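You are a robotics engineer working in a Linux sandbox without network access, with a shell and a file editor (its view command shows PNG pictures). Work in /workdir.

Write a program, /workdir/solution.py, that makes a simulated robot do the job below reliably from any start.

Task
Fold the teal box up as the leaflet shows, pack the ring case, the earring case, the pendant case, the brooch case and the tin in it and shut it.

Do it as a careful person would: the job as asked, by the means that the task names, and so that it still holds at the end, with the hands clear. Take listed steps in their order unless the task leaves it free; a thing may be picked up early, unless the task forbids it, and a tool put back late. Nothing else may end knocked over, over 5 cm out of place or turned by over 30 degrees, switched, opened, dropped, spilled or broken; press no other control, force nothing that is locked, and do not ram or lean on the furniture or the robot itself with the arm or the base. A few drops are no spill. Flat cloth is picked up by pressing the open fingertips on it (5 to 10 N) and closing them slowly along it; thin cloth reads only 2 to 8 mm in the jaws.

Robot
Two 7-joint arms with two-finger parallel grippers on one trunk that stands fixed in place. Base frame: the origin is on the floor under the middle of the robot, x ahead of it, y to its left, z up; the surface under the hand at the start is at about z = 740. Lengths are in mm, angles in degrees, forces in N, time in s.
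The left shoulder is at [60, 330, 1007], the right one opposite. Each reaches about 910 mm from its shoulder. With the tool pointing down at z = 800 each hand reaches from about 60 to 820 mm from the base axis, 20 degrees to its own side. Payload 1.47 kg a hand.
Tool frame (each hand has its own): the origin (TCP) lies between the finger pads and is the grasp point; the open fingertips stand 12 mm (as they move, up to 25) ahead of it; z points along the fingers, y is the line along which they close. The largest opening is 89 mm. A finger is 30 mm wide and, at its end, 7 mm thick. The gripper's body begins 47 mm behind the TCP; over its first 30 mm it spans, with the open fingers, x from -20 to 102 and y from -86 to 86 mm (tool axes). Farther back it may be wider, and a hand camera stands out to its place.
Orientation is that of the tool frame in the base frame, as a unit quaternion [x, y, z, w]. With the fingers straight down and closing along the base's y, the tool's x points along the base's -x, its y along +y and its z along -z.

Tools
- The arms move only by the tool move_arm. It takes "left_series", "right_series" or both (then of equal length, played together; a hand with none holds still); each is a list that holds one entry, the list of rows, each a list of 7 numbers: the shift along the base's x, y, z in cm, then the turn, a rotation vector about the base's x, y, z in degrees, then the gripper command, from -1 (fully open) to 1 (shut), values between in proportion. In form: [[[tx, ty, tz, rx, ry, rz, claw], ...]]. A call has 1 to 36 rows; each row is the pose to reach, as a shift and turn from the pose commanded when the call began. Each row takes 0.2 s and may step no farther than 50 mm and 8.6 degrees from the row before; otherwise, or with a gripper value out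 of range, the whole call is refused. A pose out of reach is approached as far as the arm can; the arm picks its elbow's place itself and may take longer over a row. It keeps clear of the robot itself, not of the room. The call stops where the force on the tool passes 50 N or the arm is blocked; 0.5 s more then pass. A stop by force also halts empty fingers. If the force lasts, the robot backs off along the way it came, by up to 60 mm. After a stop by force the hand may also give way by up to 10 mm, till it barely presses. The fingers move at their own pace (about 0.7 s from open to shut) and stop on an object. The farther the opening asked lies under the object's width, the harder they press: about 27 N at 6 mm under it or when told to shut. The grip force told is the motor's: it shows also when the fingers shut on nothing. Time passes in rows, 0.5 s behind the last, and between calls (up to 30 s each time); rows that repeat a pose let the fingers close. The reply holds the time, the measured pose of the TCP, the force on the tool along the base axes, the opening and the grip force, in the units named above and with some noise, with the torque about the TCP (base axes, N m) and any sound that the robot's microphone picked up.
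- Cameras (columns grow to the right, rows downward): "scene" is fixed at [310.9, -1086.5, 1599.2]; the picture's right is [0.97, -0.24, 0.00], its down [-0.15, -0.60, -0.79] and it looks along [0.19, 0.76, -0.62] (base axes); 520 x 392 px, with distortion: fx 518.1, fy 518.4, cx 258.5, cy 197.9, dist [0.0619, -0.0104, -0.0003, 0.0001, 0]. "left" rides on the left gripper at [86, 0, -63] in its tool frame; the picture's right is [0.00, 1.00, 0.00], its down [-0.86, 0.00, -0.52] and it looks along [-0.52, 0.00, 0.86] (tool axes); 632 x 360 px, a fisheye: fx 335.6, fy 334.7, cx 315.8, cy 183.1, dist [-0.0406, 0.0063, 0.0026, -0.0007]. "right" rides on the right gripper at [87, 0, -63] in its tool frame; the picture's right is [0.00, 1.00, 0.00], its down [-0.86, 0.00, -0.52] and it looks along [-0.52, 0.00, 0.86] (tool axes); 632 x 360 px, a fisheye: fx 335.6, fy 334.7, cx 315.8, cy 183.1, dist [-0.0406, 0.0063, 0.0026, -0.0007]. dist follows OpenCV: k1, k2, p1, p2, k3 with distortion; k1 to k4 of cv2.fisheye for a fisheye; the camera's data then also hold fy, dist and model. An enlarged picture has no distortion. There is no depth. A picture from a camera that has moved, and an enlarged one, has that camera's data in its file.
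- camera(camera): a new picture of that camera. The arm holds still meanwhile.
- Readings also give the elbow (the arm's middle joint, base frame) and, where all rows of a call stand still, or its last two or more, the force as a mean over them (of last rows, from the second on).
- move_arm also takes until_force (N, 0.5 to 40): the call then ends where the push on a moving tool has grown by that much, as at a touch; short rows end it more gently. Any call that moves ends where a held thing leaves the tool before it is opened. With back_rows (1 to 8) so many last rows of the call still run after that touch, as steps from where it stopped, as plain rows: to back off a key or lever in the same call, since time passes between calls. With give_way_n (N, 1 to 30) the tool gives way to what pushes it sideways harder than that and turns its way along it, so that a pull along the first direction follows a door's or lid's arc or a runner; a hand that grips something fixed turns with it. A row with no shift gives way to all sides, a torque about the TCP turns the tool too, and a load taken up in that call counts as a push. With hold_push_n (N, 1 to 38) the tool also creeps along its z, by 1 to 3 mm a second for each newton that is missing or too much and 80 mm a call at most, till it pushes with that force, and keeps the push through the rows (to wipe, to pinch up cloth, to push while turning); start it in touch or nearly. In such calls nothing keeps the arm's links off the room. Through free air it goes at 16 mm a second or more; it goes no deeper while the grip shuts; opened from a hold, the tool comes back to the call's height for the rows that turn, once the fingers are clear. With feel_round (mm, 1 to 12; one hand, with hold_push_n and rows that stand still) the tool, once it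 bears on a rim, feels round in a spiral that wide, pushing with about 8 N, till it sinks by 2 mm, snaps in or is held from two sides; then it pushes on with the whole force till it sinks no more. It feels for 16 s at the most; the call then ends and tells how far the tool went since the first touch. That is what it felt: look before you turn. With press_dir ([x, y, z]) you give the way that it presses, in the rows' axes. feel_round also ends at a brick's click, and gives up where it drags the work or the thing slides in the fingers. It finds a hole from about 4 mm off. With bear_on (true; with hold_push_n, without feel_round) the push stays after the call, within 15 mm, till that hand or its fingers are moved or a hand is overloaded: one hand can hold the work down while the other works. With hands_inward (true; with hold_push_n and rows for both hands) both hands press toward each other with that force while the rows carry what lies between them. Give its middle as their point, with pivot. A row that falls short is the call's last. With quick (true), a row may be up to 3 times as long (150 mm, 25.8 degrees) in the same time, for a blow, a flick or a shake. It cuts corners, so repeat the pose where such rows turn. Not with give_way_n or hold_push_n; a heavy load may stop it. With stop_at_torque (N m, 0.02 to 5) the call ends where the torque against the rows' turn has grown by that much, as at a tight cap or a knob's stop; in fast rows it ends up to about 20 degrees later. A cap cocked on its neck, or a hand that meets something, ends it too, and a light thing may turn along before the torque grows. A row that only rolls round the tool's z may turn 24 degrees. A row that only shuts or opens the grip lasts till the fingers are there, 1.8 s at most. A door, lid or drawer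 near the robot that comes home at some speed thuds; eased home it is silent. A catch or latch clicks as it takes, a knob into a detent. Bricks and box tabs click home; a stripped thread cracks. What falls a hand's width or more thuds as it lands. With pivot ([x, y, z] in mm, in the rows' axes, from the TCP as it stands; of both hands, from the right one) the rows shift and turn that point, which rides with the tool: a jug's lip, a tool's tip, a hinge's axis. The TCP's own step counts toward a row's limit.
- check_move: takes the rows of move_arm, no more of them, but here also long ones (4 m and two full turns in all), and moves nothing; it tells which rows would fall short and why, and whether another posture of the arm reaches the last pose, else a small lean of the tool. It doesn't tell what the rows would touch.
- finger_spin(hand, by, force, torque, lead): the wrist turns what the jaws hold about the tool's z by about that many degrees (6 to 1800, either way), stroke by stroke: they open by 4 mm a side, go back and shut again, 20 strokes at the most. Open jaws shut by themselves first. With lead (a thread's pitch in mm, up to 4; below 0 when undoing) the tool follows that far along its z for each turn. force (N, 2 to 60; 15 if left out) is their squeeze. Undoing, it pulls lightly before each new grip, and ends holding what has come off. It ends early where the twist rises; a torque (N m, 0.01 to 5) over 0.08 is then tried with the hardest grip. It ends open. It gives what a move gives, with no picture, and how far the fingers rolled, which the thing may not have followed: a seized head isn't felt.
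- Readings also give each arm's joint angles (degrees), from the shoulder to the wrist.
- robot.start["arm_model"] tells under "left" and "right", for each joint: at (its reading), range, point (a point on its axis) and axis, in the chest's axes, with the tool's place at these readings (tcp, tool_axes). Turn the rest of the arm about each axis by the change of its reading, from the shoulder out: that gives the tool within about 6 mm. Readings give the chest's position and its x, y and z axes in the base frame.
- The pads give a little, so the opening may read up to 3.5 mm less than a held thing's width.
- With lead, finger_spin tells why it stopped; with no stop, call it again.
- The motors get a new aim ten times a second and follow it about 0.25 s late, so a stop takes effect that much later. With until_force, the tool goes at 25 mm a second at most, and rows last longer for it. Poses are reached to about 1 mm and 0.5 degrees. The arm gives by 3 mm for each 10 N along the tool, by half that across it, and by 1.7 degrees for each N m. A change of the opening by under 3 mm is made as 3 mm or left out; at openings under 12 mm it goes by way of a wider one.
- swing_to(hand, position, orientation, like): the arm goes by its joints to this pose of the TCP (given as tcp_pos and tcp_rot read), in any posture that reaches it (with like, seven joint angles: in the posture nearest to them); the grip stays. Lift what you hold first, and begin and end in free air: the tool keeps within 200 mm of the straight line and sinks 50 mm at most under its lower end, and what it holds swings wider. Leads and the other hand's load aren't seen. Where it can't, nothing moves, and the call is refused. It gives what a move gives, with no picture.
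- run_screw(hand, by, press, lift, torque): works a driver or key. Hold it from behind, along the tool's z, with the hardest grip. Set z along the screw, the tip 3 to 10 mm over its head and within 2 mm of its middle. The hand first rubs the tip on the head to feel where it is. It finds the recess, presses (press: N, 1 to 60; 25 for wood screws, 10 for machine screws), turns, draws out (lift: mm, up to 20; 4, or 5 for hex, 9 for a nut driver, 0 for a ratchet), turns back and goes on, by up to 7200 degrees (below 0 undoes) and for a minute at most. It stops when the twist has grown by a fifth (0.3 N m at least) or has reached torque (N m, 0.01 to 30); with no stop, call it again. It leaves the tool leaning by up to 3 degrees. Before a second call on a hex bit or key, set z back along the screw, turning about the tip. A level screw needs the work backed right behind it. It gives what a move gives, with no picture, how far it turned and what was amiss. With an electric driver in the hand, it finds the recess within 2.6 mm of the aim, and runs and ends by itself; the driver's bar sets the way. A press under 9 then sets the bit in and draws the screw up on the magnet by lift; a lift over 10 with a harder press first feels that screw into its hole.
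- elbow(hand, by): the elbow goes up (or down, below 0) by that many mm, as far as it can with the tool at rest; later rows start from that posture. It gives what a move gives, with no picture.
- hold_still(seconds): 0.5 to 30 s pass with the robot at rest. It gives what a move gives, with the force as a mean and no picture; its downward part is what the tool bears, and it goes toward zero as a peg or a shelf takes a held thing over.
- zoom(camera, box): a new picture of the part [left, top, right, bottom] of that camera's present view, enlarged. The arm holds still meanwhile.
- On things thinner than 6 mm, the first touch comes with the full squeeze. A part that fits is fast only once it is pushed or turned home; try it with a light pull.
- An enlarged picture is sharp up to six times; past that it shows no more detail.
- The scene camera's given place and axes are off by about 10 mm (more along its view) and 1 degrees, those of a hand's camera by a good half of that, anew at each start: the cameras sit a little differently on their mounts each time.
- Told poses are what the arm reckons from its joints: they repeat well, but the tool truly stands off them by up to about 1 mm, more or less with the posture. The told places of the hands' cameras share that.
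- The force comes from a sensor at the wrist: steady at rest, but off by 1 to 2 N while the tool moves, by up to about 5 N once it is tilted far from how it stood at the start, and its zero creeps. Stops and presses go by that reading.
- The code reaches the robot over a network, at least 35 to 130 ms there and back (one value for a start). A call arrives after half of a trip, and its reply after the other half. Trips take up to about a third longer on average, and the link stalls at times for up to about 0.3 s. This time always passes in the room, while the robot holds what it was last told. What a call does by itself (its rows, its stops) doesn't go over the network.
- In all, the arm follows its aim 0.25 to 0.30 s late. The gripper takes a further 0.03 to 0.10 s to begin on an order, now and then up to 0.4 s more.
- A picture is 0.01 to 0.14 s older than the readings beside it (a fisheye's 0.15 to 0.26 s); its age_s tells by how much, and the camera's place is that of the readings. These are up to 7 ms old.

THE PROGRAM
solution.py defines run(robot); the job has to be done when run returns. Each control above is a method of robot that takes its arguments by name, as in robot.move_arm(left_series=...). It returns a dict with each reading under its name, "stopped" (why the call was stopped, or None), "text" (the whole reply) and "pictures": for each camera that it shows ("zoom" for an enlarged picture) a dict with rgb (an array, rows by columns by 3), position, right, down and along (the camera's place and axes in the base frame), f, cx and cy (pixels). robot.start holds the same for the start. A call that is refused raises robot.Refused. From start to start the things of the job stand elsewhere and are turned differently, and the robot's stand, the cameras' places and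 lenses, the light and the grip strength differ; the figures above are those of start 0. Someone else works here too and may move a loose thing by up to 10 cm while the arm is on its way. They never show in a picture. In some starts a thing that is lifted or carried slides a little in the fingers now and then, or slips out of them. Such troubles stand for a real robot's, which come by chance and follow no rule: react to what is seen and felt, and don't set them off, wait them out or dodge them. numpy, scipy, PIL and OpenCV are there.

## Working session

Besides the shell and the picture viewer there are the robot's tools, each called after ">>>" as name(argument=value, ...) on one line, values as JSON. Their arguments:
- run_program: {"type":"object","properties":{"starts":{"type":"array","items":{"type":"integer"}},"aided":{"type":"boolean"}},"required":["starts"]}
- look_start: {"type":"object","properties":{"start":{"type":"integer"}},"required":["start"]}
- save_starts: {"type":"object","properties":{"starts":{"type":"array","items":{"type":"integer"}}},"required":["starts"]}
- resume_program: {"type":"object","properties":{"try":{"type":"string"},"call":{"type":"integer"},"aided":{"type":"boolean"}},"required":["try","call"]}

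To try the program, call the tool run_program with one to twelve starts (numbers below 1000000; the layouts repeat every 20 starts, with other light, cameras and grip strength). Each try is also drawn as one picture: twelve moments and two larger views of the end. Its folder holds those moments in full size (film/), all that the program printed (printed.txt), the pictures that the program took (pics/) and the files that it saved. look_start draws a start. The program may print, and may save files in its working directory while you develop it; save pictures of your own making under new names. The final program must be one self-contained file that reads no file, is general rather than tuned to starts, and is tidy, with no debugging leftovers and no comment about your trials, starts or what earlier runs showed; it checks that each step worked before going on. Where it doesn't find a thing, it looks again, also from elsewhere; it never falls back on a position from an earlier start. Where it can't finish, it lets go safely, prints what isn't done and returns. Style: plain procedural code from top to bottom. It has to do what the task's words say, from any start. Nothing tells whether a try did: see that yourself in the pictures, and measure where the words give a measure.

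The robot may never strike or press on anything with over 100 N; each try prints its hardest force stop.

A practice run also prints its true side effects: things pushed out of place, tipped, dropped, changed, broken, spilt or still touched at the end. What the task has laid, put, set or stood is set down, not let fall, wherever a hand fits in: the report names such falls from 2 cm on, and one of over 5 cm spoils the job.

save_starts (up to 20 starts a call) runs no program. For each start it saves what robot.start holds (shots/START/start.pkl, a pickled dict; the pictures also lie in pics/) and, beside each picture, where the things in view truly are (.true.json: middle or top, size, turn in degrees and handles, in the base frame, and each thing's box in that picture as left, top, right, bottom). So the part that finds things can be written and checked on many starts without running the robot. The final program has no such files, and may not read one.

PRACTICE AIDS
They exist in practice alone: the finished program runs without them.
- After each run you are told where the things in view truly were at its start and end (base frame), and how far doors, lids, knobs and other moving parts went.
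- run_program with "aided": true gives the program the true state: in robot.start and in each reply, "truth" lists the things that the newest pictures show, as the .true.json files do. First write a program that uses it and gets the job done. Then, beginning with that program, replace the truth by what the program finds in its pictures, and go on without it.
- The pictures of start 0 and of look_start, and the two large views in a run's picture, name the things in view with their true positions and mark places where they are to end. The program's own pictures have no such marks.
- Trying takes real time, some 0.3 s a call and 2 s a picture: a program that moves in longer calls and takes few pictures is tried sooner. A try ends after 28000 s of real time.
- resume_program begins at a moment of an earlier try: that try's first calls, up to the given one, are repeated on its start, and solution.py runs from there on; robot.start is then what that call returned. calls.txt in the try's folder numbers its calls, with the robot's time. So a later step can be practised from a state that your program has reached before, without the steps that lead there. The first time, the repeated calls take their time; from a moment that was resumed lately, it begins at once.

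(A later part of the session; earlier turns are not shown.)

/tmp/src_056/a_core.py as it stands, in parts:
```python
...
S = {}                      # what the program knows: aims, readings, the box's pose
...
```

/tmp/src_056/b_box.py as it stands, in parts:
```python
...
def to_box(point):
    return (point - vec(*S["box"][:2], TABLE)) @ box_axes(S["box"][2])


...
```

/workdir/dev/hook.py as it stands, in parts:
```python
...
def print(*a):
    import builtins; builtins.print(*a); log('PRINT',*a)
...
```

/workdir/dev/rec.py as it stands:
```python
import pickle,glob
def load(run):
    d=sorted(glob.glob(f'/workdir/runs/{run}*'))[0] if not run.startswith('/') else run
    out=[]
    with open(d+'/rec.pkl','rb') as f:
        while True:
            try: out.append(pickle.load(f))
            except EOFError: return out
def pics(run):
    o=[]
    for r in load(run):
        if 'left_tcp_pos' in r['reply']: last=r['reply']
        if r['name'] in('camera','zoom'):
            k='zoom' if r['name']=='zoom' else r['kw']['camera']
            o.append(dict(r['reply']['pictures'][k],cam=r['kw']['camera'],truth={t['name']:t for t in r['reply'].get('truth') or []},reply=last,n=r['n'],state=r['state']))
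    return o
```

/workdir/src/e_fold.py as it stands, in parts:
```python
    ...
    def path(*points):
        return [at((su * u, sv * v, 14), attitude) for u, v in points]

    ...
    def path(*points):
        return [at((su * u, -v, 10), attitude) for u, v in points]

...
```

```bash
cd /workdir; ls runs | tail -15
```

```text
054_start1
054_start4
055_start4
056_start21
056_start32
057_start32
057_start33
057_start34
057_start37
058_start22
058_start25
058_start31
058_start34
058_start36
058_start38
```

```bash
cd /workdir && nproc; free -g | head -2; dev/S 058_start36 'MARK fold_front_wall' 'MARK fold_wing' 150 | cut -c1-150 | head -120
```

```text
2
               total        used        free      shared  buff/cache   available
Mem:               3           0           3           0           0           3
MARK fold_front_wall call 265 t 455.9 [-1, -17, 10, 144, 4, 53, 65] [60, 23, -8, 128, 39, 16, 118]
 carry 38 14.8 3.6 [-41.6 197.5 37.3]
 carry 60 16.1 5.2 [-40.1 187.2 44.4]
front up [0.5 0.3 2.8]
 T fw=88 wt=15 iw=47 fs=79 fbe=80 ns=78 nfe=89 nbe=78 (([-0.4, 0.5]), (0.2), 0)
roll 40 80 [-39.6 68.2 81.3] 58.0 [-0.1 -0.9 3.6]
 T fw=90 wt=16 iw=57 fs=79 fbe=80 ns=78 nfe=91 nbe=78 (([-0.4, 0.5]), (0.2), 0)
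roll 39 68 [-39.5 68.3 68.9] 58.0 [ 0.1 -0.6 3.1]
 T fw=88 wt=16 iw=73 fs=79 fbe=80 ns=78 nfe=89 nbe=78 (([-0.4, 0.5]), (0.2), 0)
roll 40 57 [-39.4 68.2 59.4] 58.3 [-1.5 -1.5 7.2]
 T fw=89 wt=12 iw=89 fs=79 fbe=80 ns=79 nfe=89 nbe=78 (([-0.4, 0.5]), (0.2), 0)
roll 43 49 [-39.2 67.2 53.5] 54.3 [-3.6 -4. 12.5]
 T fw=89 wt=11 iw=96 fs=80 fbe=80 ns=80 nbe=78 (([-0.3, 0.7]), (0.1), 0)
roll 46 41 [-39.2 64.8 47.7] 46.0 [-8.1 -5.7 20.2]
 T fw=90 wt=13 iw=102 fs=81 fbe=80 ns=81 nbe=78 (([-0.3, 0.7]), (0.1), 0)
roll 51 34 [-39.4 64.7 40.9] 39.1 [-8. -8. 22.3]
 T fw=90 wt=17 iw=109 fs=82 fbe=80 ns=82 nbe=78 (([-0.3, 0.7]), (0.1), 0)
roll 57 28 [-39. 67.1 34.1] 34.4 [-7.3 -8.9 21.2]
 T fw=90 wt=24 iw=114 fs=84 fbe=80 ns=84 nbe=78 (([-0.3, 0.9]), (0.1), 0)
roll 64 22 [-39.1 70.9 26.8] 27.2 [-6.6 -8.6 19.7]
 T fw=90 wt=37 iw=116 fbe=80 ns=86 nbe=78 (([-0.4, 1.2]), (-0.1), 0)
 call 306 t 522.2 stopped in row 4 (left hand): the held thing left the tool; []
roll 70 15 [-39.9 77.3 14.9] 15.6 [-0.2 -1.2 0.2]
 T fw=90 wt=50 iw=121 fs=88 fbe=80 ns=88 nbe=78 (([-0.2, 2.6]), (0.2), 0)
 call 313 t 532.3 stopped in row 4 (left hand): the held thing left the tool; []
roll 73 8 [-39. 82.1 8.6] 13.7 [1.9 7. 2.1]
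 T fw=90 wt=54 iw=120 fbe=80 ns=88 nbe=78 (([0.6, 6.8]), (0.7), 0)
sink [-39. 82.1 8.5] 13.7 [-1.4 7.7 6.8]
sink [-38.7 82.3 7.4] 13.7 [-0.7 7.4 8.2]
sink [-38.8 82.3 6.4] 13.7 [-0.5 8.5 9. ]
sink [-38.9 82.3 4.7] 13.1 [1. 7.4 8.1]
MARK lock_front call 323 t 546.7 [-65, -32, 94, 153, 56, 39, 151] [61, 24, -7, 128, 39, 14, 118]
 call 328 t 554.7 stopped in row 3 (left hand): the held thing left the tool; []
press [-38.3 126.8 21.7] 14.4 [ 0.5 -3. 2.3]
 T fw=90 wt=53 iw=120 fbe=79 ns=88 nbe=77 (([-1.3, 50.2]), (-1.6), 0)
press [-36.8 129. 20. ] 14.4 [-2.8 -6.9 15.8]
 T fw=90 wt=54 iw=120 fbe=79 ns=88 nbe=77 (([-0.4, 52. ]), (-1.8), 0)
press [-35.5 129.6 16.9] 14.4 [-1.3 -8.5 27.1]
 T fw=90 wt=70 iw=105 fbe=79 ns=88 nbe=77 (([-0.6, 52.7]), (-1.9), 0)
press [-34.7 130.2 15.8] 14.4 [-2. -9.5 38.9]
 T fw=90 wt=70 iw=105 fbe=79 ns=88 nbe=77 (([-0.7, 53.3]), (-1.8), 0)
press [-37.5 137.1 20.5] 14.4 [ 0.6 -4.7 5.4]
 T fw=90 wt=62 iw=118 fbe=79 ns=88 nbe=77 (([ 0.5, 56.2]), (-2.0), 0)
press [-35.4 142.8 18.2] 14.4 [ -1.1 -10.2 17.6]
 T fw=90 wt=68 iw=112 fbe=79 ns=88 nbe=77 (([ 0.8, 61.1]), (-2.5), 0)
 call 369 t 603.5 ['heard: click, click']
press [-34.7 143.3 15.7] 14.4 [ -0.7 -10.4 26.1]
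 T fw=90 wt=80 iw=100 fbe=79 ns=89 nbe=77 (([ 1.2, 61.7]), (-2.4), 0)
home [-33.9 142.2 14.7] 14.1 [-0.5 0.2 30.6]
 T fw=90 wt=85 iw=95 fbe=79 ns=89 nbe=77 (([ 1.2, 61.7]), (-2.4), 0)
home [-33.6 141.5 13.5] 14.1 [ 0.4 0.4 39. ]
 T fw=90 wt=89 iw=91 fbe=79 ns=89 nbe=77 (([ 1.2, 61.7]), (-2.4), 0)
home [-34. 141.6 14.1] 14.1 [ 2.6 0.6 32.6]
 T fw=90 wt=89 iw=91 fbe=79 ns=89 nbe=77 (([ 1.2, 61.7]), (-2.4), 0)
MARK tuck_ear right far call 380 t 616.0 [-113, -48, 118, 117, 34, 84, 150] [67, 9, -16, 129, 22, 26, 133]
 tuck [ 80.9 -45.3 9.6] [-0.1 -0. -0.1]
 tuck [ 84. -45. 9.9] [ 0. -0. -0.1]
 tuck [ 87.4 -44.8 9.8] [-0. -0.1 -0.1]
 tuck [ 89. -44.9 10.2] [-0.1 -0. -0. ]
 tuck [ 92.4 -44.9 9.8] [-0.1 -0. -0.1]
MARK tuck_ear right near call 391 t 640.2 [-113, -48, 118, 117, 34, 84, 150] [63, 6, -21, 130, 8, 32, 136]
 tuck [-81.2 -45.4 9.9] [-0.1 -0.1 -0.1]
 tuck [-83.6 -45.5 10.3] [-0. 0.1 -0. ]
 tuck [-86.9 -44.7 9.3] [0. 0.1 0.1]
 tuck [-89.9 -45.2 10.2] [-0. -0. -0.1]
 tuck [-93. -45.1 10.1] [ 0. 0. -0.]
 LOC 412 [405.8 186. -13. ] err [-1. 0.9 0.1] fw=90/90 wt=89/90 iw=90/90 fs=89/90 fbe=79/98 ns=89/90
MARK fold_back_wall call 412 t 679.5 [-2, -16, 11, 143, 4, 53, 64] [31, -3, 14, 130, 1, 53, 123]
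MARK slide_box call 412 t 679.5 [-2, -16, 11, 143, 4, 53, 64] [31, -3, 14, 130, 1, 53, 123]
MARK raise_back call 412 t 679.5 [-2, -16, 11, 143, 4, 53, 64] [31, -3, 14, 130, 1, 53, 123]
 LOC 418 [405.2 187. -12.9] err [-1.7 1.9 0.2] fs=89/90 fbe=79/98 ns=89/90 nbe=77/98
 LOC 429 [405.1 186.3 -12.7] err [-2. 2.2 0.3] iw=90/90 fs=89/90 fbe=79/97 ns=89/90 nbe=77/98
MARK pinch_flap right call 429 t 705.4 [39, 15, 7, 139, 39, 20, -4] [22, -30, 8, 153, 5, 56, 108]
 carry 38 15.1 4.0 [ 30.4 -338.6 30.1]
pinched [ 29.9 -310.3 16.9] 3.2 [1.2 1.6 1.3]
 T iw=91 f=44 fs=89 fbe=79 ns=89 nbe=77 (([ 2.5, -1.7]), (-0.3), 0)
 LOC 455 [402.6 185.1 -12.2] err [-2.5 1.9 0.9] fw=90/90 wt=89/90 iw=91/90 f=44/44 fs=89/90 ns=89/90 nbe=77/99
 LOC 465 [402.7 186.4 -12.1] err [-2.3 3.6 0.7] fw=90/90 wt=89/90 iw=91/90 f=44/44 fs=89/90 ns=89/90 nbe=77/99
MARK pull_up right call 465 t 764.5 [21, 0, 1, 158, 24, 22, -12] [63, 5, -47, 158, 101, 42, -64]
 pull 6 213.2 4.5 -0.3 3.2
 pull 14 213.4 6.3 0.1 3.2
 pull 24 212.8 7.0 1.0 3.2
 pull 36 211.8 10.2 2.3 3.2
 pull 50 209.8 11.3 3.0 3.2
 pull 64 207.8 6.2 1.3 3.2
 pull 76 207.2 5.7 1.1 3.2
 pull 84 206.8 5.4 1.0 3.2
 pull 90 206.6 5.4 0.9 3.2
 pull 95 206.5 4.3 0.7 3.2
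 T wt=77 iw=102 bw=81 l=20 f=-12 fs=88 fbe=89 ns=88 nbe=89 (([ 3.1, -3.8]), (-1.0), 0)
 LOC 483 [402.4 185.8 -12.5] err [-2.7 2.5 0.4] f=44/45 fbe=80/97 ns=88/90 nbe=78/99
 LOC 493 [403.2 185.5 -12.6] err [-2.9 2.7 0.4] f=45/47 fs=88/90 fbe=80/97 ns=88/90 nbe=78/99
MARK fold_lid call 497 t 820.8 [70, 11, -16, 148, -44, 12, 175] [22, -30, 8, 154, 5, 56, 107]
MARK fold_wing far call 497 t 820.8 [70, 11, -16, 148, -44, 12, 175] [22, -30, 8, 154, 5, 56, 107]
```

```bash
cd /workdir && dev/S 058_start38 'MARK fold_front_wall' 'MARK end' 150 | head -40; cat dev/calls.py
```

```text
MARK fold_front_wall call 235 t 390.1 [22, 14, -6, 109, 2, 57, 69] [39, 28, -5, 119, 35, 22, 108]
 carry 38 14.1 3.6 [-42. 197.9 36.9]
 carry 60 17.7 7.1 [-40.4 189.2 45.4]
front up [0.5 0.1 0.2]
 T fs=85 ffe=78 fbe=78 ns=86 nfe=79 nbe=77 (([-1.7, 0.6]), (0.4), 0)
roll 40 80 [-40.1 68.7 80.1] 58.0 [ 0.2 0.2 -0. ]
 T fs=85 ffe=78 fbe=78 ns=86 nfe=79 nbe=77 (([-1.7, 0.6]), (0.4), 0)
roll 39 68 [-40.3 68.7 67.7] 58.0 [ 0.5 -0.1 0.1]
 T fs=85 ffe=78 fbe=78 ns=86 nfe=79 nbe=77 (([-1.7, 0.7]), (0.4), 0)
roll 40 57 [-40.6 69.1 57. ] 58.0 [ 0.3 0.2 -0.1]
 T fs=85 ffe=78 fbe=78 ns=86 nfe=79 nbe=77 (([-1.7, 0.7]), (0.4), 0)
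roll 43 49 [-40. 69.3 48.2] 51.8 [0.4 0. 0.2]
 T fs=85 ffe=78 fbe=78 ns=86 nfe=79 nbe=77 (([-1.7, 0.7]), (0.4), 0)
roll 46 41 [-40.5 68.6 40.8] 43.6 [ 0.3 0.1 -0. ]
 T fs=85 ffe=78 fbe=78 ns=86 nfe=79 nbe=77 (([-1.7, 0.7]), (0.4), 0)
roll 51 34 [-39.9 68.9 34.3] 36.4 [0.3 0.2 0.1]
 T fs=85 ffe=78 fbe=78 ns=86 nfe=82 nbe=77 (([-2. , 0.9]), (0.3), 0)
roll 57 28 [-40.1 71.5 27.6] 28.8 [0.4 0.3 0.1]
 T fs=85 ffe=78 fbe=78 ns=85 nfe=84 nbe=77 (([-2. , 0.9]), (0.3), 0)
roll 64 22 [-40.7 74.9 21.4] 20.9 [ 0.4 0.2 -0. ]
 T iw=14 fs=85 fbe=78 ns=85 nfe=84 nbe=77 (([-2. , 0.9]), (0.3), 0)
roll 70 15 [-40.3 77.7 15. ] 14.8 [ 0.4 0.1 -0.1]
 T iw=14 ffe=78 fbe=78 ns=85 nfe=85 nbe=77 (([-2. , 0.9]), (0.2), 0)
roll 73 8 [-40.6 79.6 7.9] 11.5 [ 0.6 -0. 0.2]
 T iw=14 ffe=78 fbe=78 ns=85 nfe=84 nbe=77 (([-2. , 0.9]), (0.2), 0)
sink [-39.8 79.2 6.1] 11.5 [ 0.3 0.2 -0. ]
sink [-39.5 78.6 4.3] 11.5 [ 0. 0.1 -0. ]
MARK lock_front call 282 t 452.4 [69, 33, -46, 121, 36, 41, 164] [39, 28, -5, 119, 35, 22, 108]
press [-40.1 139.9 13.5] 14.4 [ 0.6 -0.9 1.1]
 T iw=13 fs=85 ffe=78 fbe=78 nfe=72 nbe=77 (([-2., 1.]), (0.2), 0)
press [-40. 142.9 12.2] 15.8 [-0.5 -6.8 15.3]
 T iw=10 fs=85 ffe=78 fbe=78 nfe=72 nbe=77 (([-2., 1.]), (0.2), 0)
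press [-40. 143.1 11.9] 16.6 [-1. -8.2 25.2]
 T iw=10 fs=85 ffe=78 fbe=78 nfe=72 nbe=77 (([-2., 1.]), (0.2), 0)
press [-40.4 143.4 11.8] 16.6 [-1.6 -8.6 36.7]
 T iw=9 fs=85 ffe=78 fbe=78 nfe=72 nbe=77 (([-2., 1.]), (0.2), 0)
 call 309 t 483.3 stopped in row 8 (left hand): the held thing left the tool; []
press [-39.4 143.4 13.2] 14.4 [-0.7 -1.5 2.4]
 T iw=11 fs=85 ffe=78 fbe=78 nfe=78 nbe=77 (([-2.3, 0.1]), (0.1), 0)
press [-39.2 147.3 12.1] 15.8 [-1.3 -8.1 15.2]
import sys; sys.path.insert(0,'/workdir/dev')
exec(open('/workdir/dev/tv.py').read())
np.set_printoptions(precision=1)
R=load(sys.argv[1]); a,b=int(sys.argv[2]),int(sys.argv[3]); hands=sys.argv[4:] or ['left','right']
for r in R:
    y=r['reply']
    if a<=r['n']<=b and 'left_tcp_pos' in y:
        S.update(r['state'],reply=y)
        print(r['n'],r['name'][:5],y['time'],''.join(k[0] for k in r['kw'] if 'series' in k) or r['kw'].get('hand','')[:1],*[f"{h[0]} {tip(h)} F{force(h) if h in S['zero'] else ''} g{y[h+'_finger_gap']} {y[h+'_grasp_force']}"+(f" q{np.round(y[h+'_joint angles']).astype(int)}" if len(hands)==1 else '') for h in hands],(y['stopped'] or '')[:70])
```

```bash
cd /workdir && python3 dev/calls.py 058_start36 312 350 | cut -c1-190; echo; python3 dev/calls.py 058_start38 246 266 left | cut -c1-150; for s in 22 34 31 25 36 38; do dev/S 058_start$s 'MARK fold_front_wall' 'roll 40 80' | grep -E 'carry|front up|^ T' | head -5; done
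```

```text
313 move_ 532.3 l l [-39.6  81.    8.2] F[-0.2  0.4  4.1] g13.7 5.0 r [ -0.  -33.5   7.4] F[-0.6 -7.3 27.8] g0.0 17.0 stopped in row 4 (left hand): the held thing left the tool; the comman
314 move_ 534.8 r l [-38.9  80.    8.5] F[-0.1  1.   0.7] g15.2 1.3 r [  0.5 -32.4   7.4] F[-0.2 -2.1  5.6] g0.0 16.7 
315 move_ 536.7 r l [-39.1  82.3   8.7] F[0.8 3.7 1.2] g12.7 6.8 r [  1.6 -30.5   7. ] F[ -4.3 -10.9  24.1] g0.0 17.2 
316 move_ 538.7 r l [-39.1  82.3   8.6] F[0.4 4.2 2.5] g13.1 5.2 r [  1.7 -30.5   7. ] F[ -2.  -10.6  27.9] g0.0 17.0 
317 move_ 540.0 r l [-39.1  82.3   8.6] F[-0.5  4.4  3.1] g13.1 5.7 r [  1.7 -30.3   7.1] F[-0.8 -8.1 27.9] g0.0 17.2 
318 move_ 541.3 l l [-39.   82.1   8.6] F[1.9 7.  2.1] g13.7 6.0 r [  1.7 -30.3   7.1] F[-0.8 -8.2 28. ] g0.0 17.4 
320 move_ 542.8 l l [-39.   82.1   8.5] F[-1.4  7.7  6.8] g13.7 6.1 r [  1.7 -30.3   7.1] F[-0.7 -8.1 27.9] g0.0 17.1 
321 move_ 544.1 l l [-38.7  82.3   7.4] F[-0.7  7.4  8.2] g13.7 6.0 r [  1.7 -30.3   7.1] F[-0.7 -8.  27.8] g0.0 16.8 
322 move_ 545.4 l l [-38.8  82.3   6.4] F[-0.5  8.5  9. ] g13.7 6.1 r [  1.7 -30.3   7.1] F[-0.6 -8.  27.8] g0.0 17.4 
323 move_ 546.7 l l [-38.9  82.3   4.7] F[1.  7.4 8.1] g13.1 5.9 r [  1.8 -30.3   7.1] F[-0.7 -8.  27.9] g0.0 16.9 
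324 move_ 548.0 r l [-38.9  82.1   4.5] F[1.4 7.3 7.4] g13.7 6.4 r [  1.7 -30.5   7.4] F[ 1.5  1.1 26. ] g0.0 16.9 
325 move_ 549.3 r l [-38.9  82.    4.5] F[1.6 7.2 7.2] g13.7 6.2 r [  1.5 -30.8   7.4] F[-1.1  2.2 30.4] g0.0 17.2 
326 move_ 551.0 l l [-41.4  79.7  14. ] F[ 1.1  3.8 -6.2] g16.3 5.5 r [  1.5 -31.5   8.2] F[-1.6  1.2 32.3] g0.0 16.6 
327 move_ 553.1 l l [-40.4  79.4  28. ] F[ 0.4  3.4 -4.7] g16.0 4.3 r [  1.2 -31.9   7.2] F[-1.5  0.9 31.4] g0.0 16.9 
328 move_ 554.7 l l [-40.   80.4  29.8] F[-0.9 -3.4 -2.4] g15.2 2.1 r [  1.1 -32.4   7.9] F[-1.4  1.2 31.1] g0.0 18.6 stopped in row 3 (left hand): the held thing left the tool; the comman
329 move_ 556.0 l l [-39.9  83.5  29.7] F[ 0.7 -2.  -0.2] g15.2 2.3 r [  1.2 -31.6   7.9] F[-0.1  0.8  2. ] g0.0 18.4 
330 move_ 557.3 l l [-40.1  88.   29.6] F[ 0.7 -1.3 -0.3] g15.2 2.3 r [  1.1 -32.    7.8] F[-0.2  0.3  2.3] g0.0 17.5 
331 move_ 558.6 l l [-40.2  92.4  29.5] F[ 0.7 -1.  -0.1] g15.2 2.5 r [  1.3 -31.8   7.8] F[-0.2  0.4  1.9] g0.0 18.8 
332 move_ 560.0 l l [-40.1  96.8  29.6] F[ 0.5 -1.7 -0.1] g15.2 2.2 r [  1.2 -31.8   7.8] F[-0.1  0.6  2. ] g0.0 18.9 
333 move_ 561.3 l l [-40.  101.2  29.8] F[ 0.9 -0.9 -0.3] g15.2 1.7 r [  1.2 -32.1   7.8] F[-0.2  0.1  2.2] g0.0 16.4 
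334 move_ 562.6 l l [-39.9 106.4  29.4] F[ 0.2 -1.5 -0.2] g14.8 1.8 r [  1.2 -31.7   7.8] F[-0.   0.6  1.8] g0.0 18.5 
335 move_ 563.9 l l [-40.1 110.9  29.7] F[ 0.5 -1.1  0. ] g15.2 1.8 r [  1.2 -32.2   7.6] F[0.  0.1 1.9] g0.0 18.3 
336 move_ 565.2 l l [-39.3 115.   26.3] F[ 0.8 -2.7  2.1] g14.4 1.6 r [  1.1 -31.6   7.8] F[0.  0.8 1.6] g0.0 18.5 
337 move_ 566.5 l l [-39.  118.6  24.7] F[ 0.2 -2.7  1.9] g14.4 0.8 r [  1.2 -31.8   7.8] F[0.  0.8 1.8] g0.0 17.2 
338 move_ 567.8 l l [-38.7 122.8  22.9] F[ 0.8 -2.5  1.5] g14.4 1.5 r [  1.3 -31.8   7.8] F[0.  0.8 1.8] g0.0 16.8 
339 move_ 569.1 l l [-38.3 126.8  21.7] F[ 0.5 -3.   2.3] g14.4 1.6 r [  1.3 -31.8   7.8] F[0.1 0.8 1.8] g0.0 17.4 
341 move_ 570.5 l l [-36.8 129.   20. ] F[-2.8 -6.9 15.8] g14.4 1.1 r [  1.1 -32.1   7.9] F[0.3 0.9 1.6] g0.0 18.6 
343 move_ 572.0 l l [-35.8 129.2  18.3] F[-4.5 -9.3 24.9] g14.4 1.2 r [  1.  -32.1   8.1] F[0.3 0.9 1.7] g0.0 17.8 
344 move_ 573.3 l l [-35.7 129.4  18.1] F[ 1.8 -8.3 22.4] g14.4 1.2 r [  1.1 -32.    8. ] F[0.1 0.9 1.7] g0.0 17.0 
345 move_ 574.6 l l [-35.5 129.6  16.9] F[-1.3 -8.5 27.1] g14.4 1.0 r [  1.1 -32.1   8. ] F[0.2 0.8 1.6] g0.0 19.2 
347 move_ 576.0 l l [-34.8 129.9  16. ] F[ -3.1 -10.5  37.6] g14.4 1.7 r [  0.9 -32.2   8. ] F[0.4 0.7 1.4] g0.0 18.4 
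348 move_ 577.4 l l [-34.8 130.1  16. ] F[ 1.8 -8.2 34.4] g14.4 1.1 r [  0.9 -32.1   8. ] F[0.2 0.7 1.5] g0.0 18.2 
349 move_ 578.7 l l [-34.7 130.2  15.8] F[-2.  -9.5 38.9] g14.4 1.2 r [  0.9 -32.2   8. ] F[0.2 0.7 1.4] g0.0 18.8 

246 move_ 409.7 l l [-40.4 211.8   0.4] F[ 0.3 11.   1.6] g0.0 22.9 q[ 33  25 -22 124   8  33 171] 
247 move_ 410.9 l l [-40.6 211.4   0.4] F[-1.1 13.6  2.3] g0.0 22.6 q[ 33  25 -22 124   8  33 171] 
248 move_ 413.1 l l [-42.  197.9  36.9] F[-3.4 13.3  5.8] g0.0 22.9 q[ 36  20 -23 124   5  38 174] 
249 move_ 415.2 l l [-42.2 221.   36.6] F[-0.  -0.4 -0.3] g0.0 22.9 q[ 33  20 -24 123   6  38 170] 
250 move_ 416.6 l l [-40.1 215.1  11.7] F[-0.1 -0.2 -0.1] g0.0 23.3 q[ 32  24 -22 123   8  35 170] 
251 move_ 418.0 l l [-40.4 215.8   3.3] F[-0.4 -0.1 -0.2] g0.0 22.9 q[ 32  25 -22 124   9  34 169] 
252 move_ 419.2 l l [-40.5 215.4   1.4] F[0.2 0.  0.3] g0.0 23.3 q[ 32  25 -22 124   9  33 169] 
253 move_ 420.5 l l [-39.9 215.4   0.7] F[-0.4  0.3  0. ] g0.0 22.8 q[ 32  25 -22 123   9  33 169] 
254 move_ 421.7 l l [-39.8 215.5   0.3] F[-0.6  0.5  2.6] g0.0 22.5 q[ 32  25 -22 123   9  33 169] 
255 move_ 422.9 l l [-40.  215.4   0.3] F[1.2 5.6 1. ] g0.0 22.7 q[ 32  25 -22 124   9  33 170] 
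256 move_ 424.2 l l [-40.1 215.4   0.5] F[ 0.6 10.5  1.2] g0.0 23.2 q[ 33  25 -22 124   9  33 170] 
257 move_ 425.4 l l [-40.2 215.1   0.7] F[ 0.8 11.9  1.2] g0.0 23.2 q[ 33  25 -22 124   9  33 170] 
258 move_ 427.6 l l [-40.4 189.2  45.4] F[-5.6 15.  11.8] g0.0 22.4 q[ 37  19 -24 123   5  40 176] 
259 move_ 433.8 l l [-40.4  43.8  90.9] F[0.5 0.1 0.2] g0.0 22.4 q[ 80  24 -55 118  25  51 175] 
261 move_ 436.0 l l [-40.1  68.7  80.1] F[ 0.2  0.2 -0. ] g58.0 0.0 q[ 77  25 -54 119  26  49 172] 
263 move_ 437.7 l l [-40.3  68.7  67.7] F[ 0.5 -0.1  0.1] g58.0 0.0 q[ 76  26 -53 120  28  47 171] 
265 move_ 439.2 l l [-40.6  69.1  57. ] F[ 0.3  0.2 -0.1] g58.0 0.0 q[ 75  27 -51 120  30  46 170] 
 carry 38 13.8 3.4 [-41.7 198.1 38.5]
 carry 60 18.5 3.9 [-39.6 184.6 47.4]
front up [0.8 0.2 2.6]
 T fw=88 wt=14 iw=49 fs=80 fbe=78 ns=79 nfe=89 nbe=80 (([-1.2, 0.9]), (0.4), 0)
 carry 38 14.6 3.3 [-41.5 198.8 37.1]
 carry 60 18.8 4.7 [-40.4 186.3 46.2]
front up [0. 0.3 2.4]
 T fw=88 wt=14 iw=50 fs=80 fbe=79 ns=79 nfe=89 nbe=77 (([-1. , 0.9]), (0.2), 0)
 carry 38 15.0 3.6 [-41.4 199.4 36.8]
 carry 60 22.1 5.4 [-41.1 186.5 46.4]
front up [-0.1 0.6 2.5]
 T fw=88 wt=14 iw=49 fs=79 fbe=76 ns=80 nfe=89 nbe=76 (([-0.5, 1.6]), (0.2), 0)
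 carry 38 13.9 3.8 [-41.7 196.3 36.6]
 carry 60 -0.2 0.1 [-39.6 176.8 41.3]
 carry 38 9.9 1.9 [-39.7 195.8 37.3]
 carry 60 15.2 1.8 [-38.5 182.5 46.1]
front up [-1. -0.4 2.2]
 carry 38 14.8 3.6 [-41.6 197.5 37.3]
 carry 60 16.1 5.2 [-40.1 187.2 44.4]
front up [0.5 0.3 2.8]
 T fw=88 wt=15 iw=47 fs=79 fbe=80 ns=78 nfe=89 nbe=78 (([-0.4, 0.5]), (0.2), 0)
 carry 38 14.1 3.6 [-42. 197.9 36.9]
 carry 60 17.7 7.1 [-40.4 189.2 45.4]
front up [0.5 0.1 0.2]
 T fs=85 ffe=78 fbe=78 ns=86 nfe=79 nbe=77 (([-1.7, 0.6]), (0.4), 0)
```

```bash
cd /workdir && dev/S 058_start31 'MARK fold_ear near front' 'MARK fold_front_wall' 220 | head -30; python3 dev/calls.py 058_start31 218 232 left | cut -c1-250; python3 - <<'P'
import sys; sys.path.insert(0,'/workdir/dev')
exec(open('/workdir/dev/tv.py').read())
R=load('058_start31')
for r in R:
    if r['n']==224:
        print(r['reply']['text'][:1500]); print(len(r['kw']['left_series'][0]))
        S.update(r['state'])
        p0=r['aim']['left'][0]
        for i,row in enumerate(r['kw']['left_series'][0]):
            print(i+1,to_box(p0+10*np.array(row[:3])+25*r['aim']['left'][1][:,2]))
P
```

```text
MARK fold_ear near front call 219 t 355.7 [10, -12, 7, 139, 2, 53, 100] [23, 30, 15, 116, 16, 29, 96]
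 ear [ 0.4 0.7 -0. ]
 call 224 t 375.1 stopped in row 22 (left hand): the force on the tool passed []
PRINT near front ear: the arm ran into something
 LOC 234 [468.1 73.2 16. ] err [-0.2 -0.8 -0.1] ffe=78/78 fbe=76/79 nfe=77/47 nbe=76/79
MARK fold_ear near front call 234 t 389.4 [10, -13, 7, 139, 2, 53, 100] [37, 12, -8, 111, 2, 57, 81]
 LOC 238 [468.3 73.1 16.1] err [-0.1 -1. 0. ] fs=85/83 ffe=78/77 fbe=76/79 ns=82/80 nfe=77/47 nbe=76/79
 LOC 248 [469.2 74.5 16.1] err [-0. -1.1 0.4] fs=85/83 ffe=77/77 fbe=76/79 ns=82/80 nfe=77/46 nbe=76/79
 ear [ 0.5 0.9 -0. ]
 LOC 258 [469.7 76.4 15.9] err [-0.1 -1.3 0.4] fs=85/84 ffe=77/77 fbe=76/78 ns=82/81 nfe=82/78 nbe=76/80
MARK fold_front_wall call 258 t 432.4 [9, -13, 7, 140, 2, 53, 99] [24, 30, 14, 115, 17, 29, 95]
220 swing 357.7 l l [-163.2  123.9  146.7] F[-0.   0.3 -0.2] g0.0 22.4 q[ 33 -44  -4 166  16  50 127] 
221 move_ 358.9 l l [-163.3  124.2  114.7] F[ 0.3 -0.  -0.6] g0.0 22.9 q[ 34 -39  -4 169  18  43 124] 
222 move_ 364.2 l l [-162.6  124.3   13.7] F[-0.4  0.   0.2] g0.0 22.2 q[ 52 -14 -16 172  42  16 102] 
223 move_ 370.2 l l [-71.7  51.8  13.9] F[ 0.4  0.7 -0. ] g0.0 22.7 q[ 50   6 -18 148  47  24  96] 
224 move_ 375.1 l l [-129.1   39.5   15.3] F[-0.3  0.2  1.9] g0.0 22.1 q[ 59   2 -17 155  49  18 103] stopped in row 22 (left hand): the force on the tool passed its limit 
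225 move_ 378.1 l l [-129.    39.9  114.1] F[-0.2  0.4  0.1] g0.0 22.5 q[ 50 -18 -14 154  18  34 129] 
226 move_ 381.4 r l [-129.    39.9  114. ] F[ 0.1 -0.2 -0.2] g0.0 22.7 q[ 50 -18 -14 154  18  34 129] 
227 move_ 382.6 l l [-128.2   39.6  146.3] F[-0.   0.4  0.1] g0.0 22.7 q[ 48 -22 -12 152  15  41 132] 
228 swing 384.3 l l [  0.6 149.9 149.7] F[ 0.5 -0.4  0.1] g0.0 22.1 q[ 10 -12   7 139   2  53 100] 
229 move_ 385.5 l l [  0.3 149.6 149.8] F[ 0.5 -0.6  0. ] g0.0 22.7 q[ 10 -13   7 139   2  53 100] 
230 move_ 386.8 r l [  0.3 149.6 149.7] F[-0.2  0.1 -0.2] g0.0 22.2 q[ 10 -13   7 139   2  53 100] 
231 swing 388.2 r l [  0.2 149.5 150.1] F[-0.1  0.1 -0.2] g0.0 22.3 q[ 10 -13   7 139   2  53 100] 
232 move_ 389.4 r l [  0.1 149.6 150.1] F[-0.2  0.  -0.2] g0.0 22.6 q[ 10 -13   7 139   2  53 100] 
time: 375.1
left_tcp_pos: [333.8, 81.7, 778.5]
left_tcp_rot: [0.591, 0.792, -0.124, 0.087]
left_contact_force: [-0.6, 0.3, 2.0]
left_moment: [0.0, -0.09, 0.03]
left_finger_gap: 0.0
left_grasp_force: 22.1
left_joint angles: [59.2, 1.6, -17.3, 154.7, 48.7, 18.3, 102.7]
left_elbow: [103.0, 288.1, 1298.1]
right_tcp_pos: [480.3, 28.1, 769.9]
right_tcp_rot: [0.789, -0.598, -0.106, -0.098]
right_contact_force: [-0.6, -0.9, 1.8]
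right_moment: [0.01, 0.1, 0.03]
right_finger_gap: 0.0
right_grasp_force: 22.0
right_joint angles: [23.0, 29.5, 14.6, 116.3, 16.4, 28.8, 95.8]
right_elbow: [228.0, -243.9, 1236.8]
left joints allow a turn about the tool's z of: [270.0, -70.0]
chest position: [-0.2, 0.0, 1007.0]
chest axes: [[1.0, 0.0, 0.0001], [0.0, 1.0, 0.0], [-0.0001, 0.0, 1.0]]
stops so far: 1, the hardest at 50 N
stopped in row 22 (left hand): the force on the tool passed its limit at 50 N (the readings are from after the stop); the commanded pose is now the measured one
34
1 [-68.06  64.81  13.35]
2 [-64.06  77.81  13.35]
3 [-62.73  87.81  13.35]
4 [-61.4   97.81  13.35]
5 [-60.06 107.81  13.35]
6 [-58.06 117.81  13.35]
7 [-56.06 127.81  13.35]
8 [-70.06 127.81  13.35]
9 [-84.06 127.81  13.35]
10 [-98.06 127.81  13.35]
11 [-112.06  127.81   13.35]
12 [-126.06  127.81   13.35]
13 [-140.06  127.81   13.35]
14 [-140.06  113.14   13.35]
15 [-140.06   98.47   13.35]
16 [-140.06   83.81   13.35]
17 [-140.06   69.14   13.35]
18 [-140.06   54.47   13.35]
19 [-140.06   39.81   13.35]
20 [-128.06   39.81   13.35]
21 [-119.06   39.81   13.35]
22 [-119.06   39.81   13.35]
23 [-125.06   39.81   13.35]
24 [-131.06   39.81   13.35]
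25 [-140.06   39.81   13.35]
26 [-140.06   39.81   27.78]
27 [-140.06   39.81   42.21]
28 [-140.06   39.81   56.64]
29 [-140.06   39.81   71.07]
30 [-140.06   39.81   85.5 ]
31 [-140.06   39.81   99.93]
32 [-140.06   39.81  114.35]
33 [-140.06   39.81  114.35]
34 [-140.06   39.81  114.35]
```

```bash
cd /workdir && for s in 22 34 31 25 36; do echo "== $s"; dev/S 058_start$s 'MARK pack_things' 'MARK shut' 150 | grep -E 'MARK|grasp|gripped|set |slot|call|PRINT' | cut -c1-130 | awk '!(/grasp/ && prev ~ /grasp/){print} {prev=$0}' | sed 's/ \[-\?[0-9]*, .*//' ; done 2>&1 | head -190
```

```text
== 22
MARK pack_things call 595 t 965.9
MARK pack ring case call 598 t 969.9
 grasp ring case left cost 1.9 fingers [ 0. 0. -100.] camera 58.8 46
 gripped 44.6 [-0.1 -0.1 0.4]
 slot ring case [-63. 26. 3.] room 7.8
 slot ring case [-63. 26. 3.] room 7.8
 set ring case [-62.9 25.7 22. ] [ 0.1 -0.3 0.2] 44.6 [-0.4 0.1 2.8]
MARK pack earring case call 614 t 997.9
 grasp earring case left cost 3.3 fingers [ 0. 0. -100.] camera 35.6 42
 gripped 40.7 [-0.1 0.1 0.3]
 slot earring case [ 0. 28. 3.] room 6.7
 slot earring case [-0. 28. 3.] room 6.7
 call 626 t 1022.5 stopped in row 18 (left hand): the force on the tool changed []
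 set earring case [ 0.3 28.5 16.2] [0.5 0.4 0.3] 40.7 [-1. 0.8 3.2]
MARK pack pendant case call 630 t 1027.2
 grasp pendant case left cost 2.8 fingers [ 0. 0. -100.] camera 25.8 70
 gripped 68.4 [-0.1 0.1 0.6]
 slot pendant case [ 39. -39. 3.] room 7.2
 slot pendant case [ 39. -39. 3.] room 7.2
 set pendant case [ 39.4 -39.2 16. ] [ 0.3 -0.3 0.5] 68.4 [-0.3 0.3 3.5]
MARK pack brooch case call 646 t 1058.7
 grasp brooch case right cost 2.5 fingers [ 0. -0. -100.] camera -24.4 50
 gripped 48.2 [-0.2 0.1 -0.1]
 slot brooch case [-48. -38. 3.] room 6.8
 slot brooch case [-48. -38. 3.] room 6.8
 set brooch case [-47.8 -37.4 17.3] [ 0.4 0.4 -0.4] 48.2 [-0.5 -0.3 2.7]
MARK pack tin call 664 t 1096.3
 grasp tin right cost 2.3 fingers [ 0. 0. -100.] camera 66.8 47
 gripped 46.8 [ 0.1 -0. 0.4]
 slot tin [63. 29. 3.] room 4.3
 slot tin [63. 29. 3.] room 4.3
 set tin [64. 29.8 14.6] [1.1 0.4 0.7] 46.8 [-1. -1.6 4. ]
MARK shut call 686 t 1138.9
== 34
MARK pack_things call 625 t 995.7
MARK pack ring case call 628 t 1001.2
 grasp ring case left cost 33.0 fingers [ 24. -3. -97.] camera -7.1 46
 gripped 45.1 [-0.1 0.1 0.5]
 slot ring case [-63. 26. 3.] room 7.8
 slot ring case [-63. 26. 3.] room 7.8
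 set ring case [-62.4 26.2 21.9] [0.5 0.1 0. ] 45.1 [-0.6 0.1 3.5]
MARK pack earring case call 647 t 1035.4
 grasp earring case left cost 4.7 fingers [ 0. -0. -100.] camera -72.1 42
 gripped 33.6 [-0.1 0.1 0.1]
 grasp earring case left cost 3.2 fingers [ -0. 0. -100.] camera 110.6 42
 gripped 41.3 [ 0.3 0. -0.2]
 slot earring case [ 0. 28. 3.] room 6.7
 slot earring case [ 0. 28. 3.] room 6.7
 call 693 t 1113.7 stopped in row 18 (left hand): the force on the tool changed []
 set earring case [ 0. 27.8 15.8] [-0. -0.1 -0.1] 41.3 [-0.6 0.4 2.6]
MARK pack pendant case call 697 t 1118.4
 grasp pendant case left cost 36.0 fingers [ 45.4 12.1 -88.3] camera 14.9 46
 gripped 45.1 [ 0.2 -0. -0. ]
 call 706 t 1137.7 stopped in row 18 (left hand): the force on the tool changed []
 set pendant case [ 76.6 345.8 13. ] [0.4 0.9 0.1] 45.1 [-0.6 0.6 2.7]
 grasp pendant case left cost 5.7 fingers [ 0. -0. -100.] camera -76.3 70
 gripped 68.8 [-0.1 0.1 1.1]
 slot pendant case [ 39. -39. 3.] room 7.2
 slot pendant case [ 39. -39. 3.] room 7.2
 call 722 t 1168.8 stopped in row 18 (left hand): the force on the tool changed []
 set pendant case [ 39.1 -39.1 16.2] [ 0. -0.1 0.6] 68.8 [-1.4 1.1 4.3]
MARK pack brooch case call 726 t 1173.4
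 grasp brooch case right cost 2.8 fingers [ 0. -0. -100.] camera -4.1 50
 gripped 49.3 [0. 0.1 1.1]
 slot brooch case [-48. -38. 3.] room 9.2
 slot brooch case [-48. -38. 3.] room 9.2
 call 740 t 1205.1 stopped in row 17 (right hand): the force on the tool change []
 set brooch case [-48.7 -37.8 18.5] [-0.7 0.3 0.6] 49.3 [ 0.2 -0.2 1.1]
MARK pack tin call 744 t 1209.8
 grasp tin right cost 11.0 fingers [ 0. 0. -100.] camera 80.7 47
 gripped 46.4 [ 0.2 -0.2 0.5]
 slot tin [60. 29. 3.] room 4.3
 slot tin [60. 29. 3.] room 4.3
 set tin [60.8 29.5 14.8] [0.7 0.3 0.9] 46.4 [-0.9 -1.1 3.2]
MARK shut call 762 t 1246.8
== 31
MARK pack_things call 688 t 1109.6
MARK pack ring case call 691 t 1115.6
 grasp ring case left cost 2.4 fingers [ 0. 0. -100.] camera 80.3 46
 gripped 45.1 [ 0.2 -0.1 -0.2]
 slot ring case [-63. 26. 3.] room 7.8
 slot ring case [-63. 26. 3.] room 7.8
 call 703 t 1139.8 stopped in row 18 (left hand): the force on the tool changed []
 set ring case [-62.7 25.8 22.1] [ 0.2 -0.3 0.2] 45.1 [-0.7 0.3 3.9]
MARK pack earring case call 707 t 1144.4
 grasp earring case left cost 1.6 fingers [ 0. 0. -100.] camera 26.7 42
 gripped 41.3 [-0.4 -0.3 0.2]
 slot earring case [ 0. 28. 3.] room 6.7
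 slot earring case [ 0. 28. 3.] room 6.7
 call 719 t 1170.5 stopped in row 18 (left hand): the force on the tool changed []
 set earring case [-0.2 28.1 16. ] [-0.2 0.1 0.1] 41.3 [-0.7 0.3 4.2]
MARK pack pendant case call 723 t 1175.2
 grasp pendant case left cost 10.3 fingers [ -0. 0. -100.] camera 179.7 70
 gripped 69.3 [-0. 0.4 0.3]
 slot pendant case [ 39. -39. 3.] room 7.2
 slot pendant case [ 39. -39. 3.] room 7.2
 call 739 t 1208.0 stopped in row 18 (left hand): the force on the tool changed []
 set pendant case [ 39.2 -39.1 16. ] [ 0.2 -0.2 0.2] 69.3 [-0.9 0.5 2.2]
MARK pack brooch case call 743 t 1212.7
 grasp brooch case right cost 2.9 fingers [ 0. 0. -100.] camera 0.9 50
 gripped 49.3 [-0.4 0.2 0.2]
 slot brooch case [-48. -38. 3.] room 9.2
 slot brooch case [-48. -38. 3.] room 9.2
 call 757 t 1244.7 stopped in row 18 (right hand): the force on the tool change []
 set brooch case [-47.7 -37.4 18.2] [0.3 0.6 0.3] 49.3 [-1.4 -0.5 3.3]
MARK pack tin call 761 t 1249.4
 grasp tin right cost 2.8 fingers [ 0. 0. -100.] camera 37.7 47
 gripped 46.9 [ 0. -0.1 0.1]
 slot tin [63. 29. 3.] room 4.3
 slot tin [63. 29. 3.] room 4.3
 set tin [63.7 29.6 13.3] [ 0.8 0.5 -0.6] 46.9 [ 0. -0.2 2.2]
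MARK shut call 779 t 1284.4
== 25
MARK pack_things call 790 t 1197.2
MARK pack ring case call 793 t 1202.9
 grasp ring case left cost 1.6 fingers [ 0. 0. -100.] camera 34.8 46
 gripped 45.1 [-0.1 -0. 0.2]
 slot ring case [-63. 26. 3.] room 7.8
 slot ring case [-63. 26. 3.] room 7.8
 call 805 t 1226.9 stopped in row 18 (left hand): the force on the tool changed []
 set ring case [-63.7 26.1 21.9] [-0.6 0.2 0. ] 44.8 [-0.7 0.1 2.3]
MARK pack earring case call 809 t 1231.5
 grasp earring case left cost 1.9 fingers [ 0. -0. -100.] camera -38.4 42
 gripped 41.2 [-0.2 0.1 0.2]
 slot earring case [-0. 28. 3.] room 6.7
 slot earring case [-0. 28. 3.] room 6.7
 call 821 t 1255.0 stopped in row 18 (left hand): the force on the tool changed []
 set earring case [ 0.5 28. 16.4] [ 0.5 -0.1 0.5] 41.2 [-0.7 0.5 2.8]
MARK pack pendant case call 825 t 1259.7
 grasp pendant case left cost 36.9 fingers [ 29. -36.9 -88.3] camera -51.8 70
 gripped 68.9 [-0.1 0.3 1.4]
 set pendant case [ 91. 173.8 13.8] [ 0.6 -0.2 1. ] 68.9 [-0.6 -0.1 3.7]
 grasp pendant case left cost 2.2 fingers [ 0. -0. -100.] camera -50.2 70
 gripped 68.9 [-0.2 -0.3 1.2]
 slot pendant case [ 39. -39. 3.] room 7.2
 slot pendant case [ 39. -39. 3.] room 7.2
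 call 851 t 1308.8 stopped in row 17 (left hand): the force on the tool changed []
 set pendant case [ 39.1 -38.9 16.8] [0.1 0.1 1.1] 68.9 [ 0.2 -0.3 0.9]
MARK pack brooch case call 855 t 1313.4
 grasp brooch case right cost 2.5 fingers [ 0. -0. -100.] camera -15.0 50
 gripped 48.7 [-0.4 0.1 -0.6]
 slot brooch case [-48. -38. 3.] room 9.2
 slot brooch case [-48. -38. 3.] room 9.2
 call 869 t 1347.7 stopped in row 18 (right hand): the force on the tool change []
 set brooch case [-48.2 -37.6 17.9] [-0.1 0.5 0.1] 48.7 [-1.2 -0.4 2.8]
MARK pack tin call 873 t 1352.3
 grasp tin right cost 2.4 fingers [ 0. 0. -100.] camera 73.4 47
 gripped 46.8 [ 0.4 -0.1 -0. ]
 slot tin [63. 29. 3.] room 4.3
 slot tin [63. 29. 3.] room 4.3
 set tin [63.2 29. 14.5] [0.1 0. 0.6] 46.8 [-0.1 -0.6 3. ]
MARK shut call 891 t 1388.8
== 36
MARK pack_things call 616 t 1021.2
MARK pack ring case call 619 t 1027.7
 grasp ring case left cost 1.7 fingers [ 0. 0. -100.] camera 22.6 46
 gripped 45.2 [-0.2 0.1 0.1]
 slot ring case [-63. 26. 3.] room 7.8
 slot ring case [-63. 26. 3.] room 7.8
 call 631 t 1055.2 stopped in row 18 (left hand): the force on the tool changed []
 set ring case [-62.7 25.8 22.3] [ 0.3 -0.2 0.4] 45.2 [-0.8 0.4 3.9]
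MARK pack earring case call 635 t 1060.0
 grasp earring case left cost 3.4 fingers [ 0. -0. -100.] camera -52.4 42
 gripped 41.2 [-0.3 0.1 0.2]
 slot earring case [-0. 28. 3.] room 6.7
 slot earring case [ 0. 28. 3.] room 6.7
 call 647 t 1086.4 stopped in row 18 (left hand): the force on the tool changed []
 set earring case [-0.2 28.3 15.9] [-0.1 0.4 0. ] 41.2 [-1. -0.9 3.7]
MARK pack pendant case call 651 t 1091.2
 grasp pendant case left cost 6.9 fingers [ 0. 0. -100.] camera 47.4 70
 gripped 68.4 [-0.1 0.2 0.7]
 slot pendant case [ 39. -39. 3.] room 7.2
 slot pendant case [ 39. -39. 3.] room 7.2
 set pendant case [ 39.6 -39.1 16.6] [ 0.6 -0.2 1. ] 68.8 [-0.8 1. 4.5]
MARK pack brooch case call 667 t 1126.1
 grasp brooch case right cost 2.4 fingers [ 0. -0. -100.] camera -86.4 50
 gripped 49.2 [-0.3 -0. 0.3]
 slot brooch case [-48. -38. 3.] room 4.7
 slot brooch case [-48. -38. 3.] room 4.7
 set brooch case [-47.6 -36.9 18.1] [0.6 0.9 0.2] 49.2 [-0.5 -1. 3.9]
MARK pack tin call 708 t 1198.9
 grasp tin right cost 2.8 fingers [ 0. -0. -100.] camera -75.4 47
 gripped 47.1 [-0.1 0. 0.5]
 slot tin [63. 29. 3.] room 4.3
 slot tin [63. 29. 3.] room 4.3
 call 722 t 1229.8 stopped in row 17 (right hand): the force on the tool change []
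 set tin [63.8 30.1 21.5] [1. 1. 7.5] 47.1 [ 0. -0.6 1.4]
MARK shut call 728 t 1240.0
```

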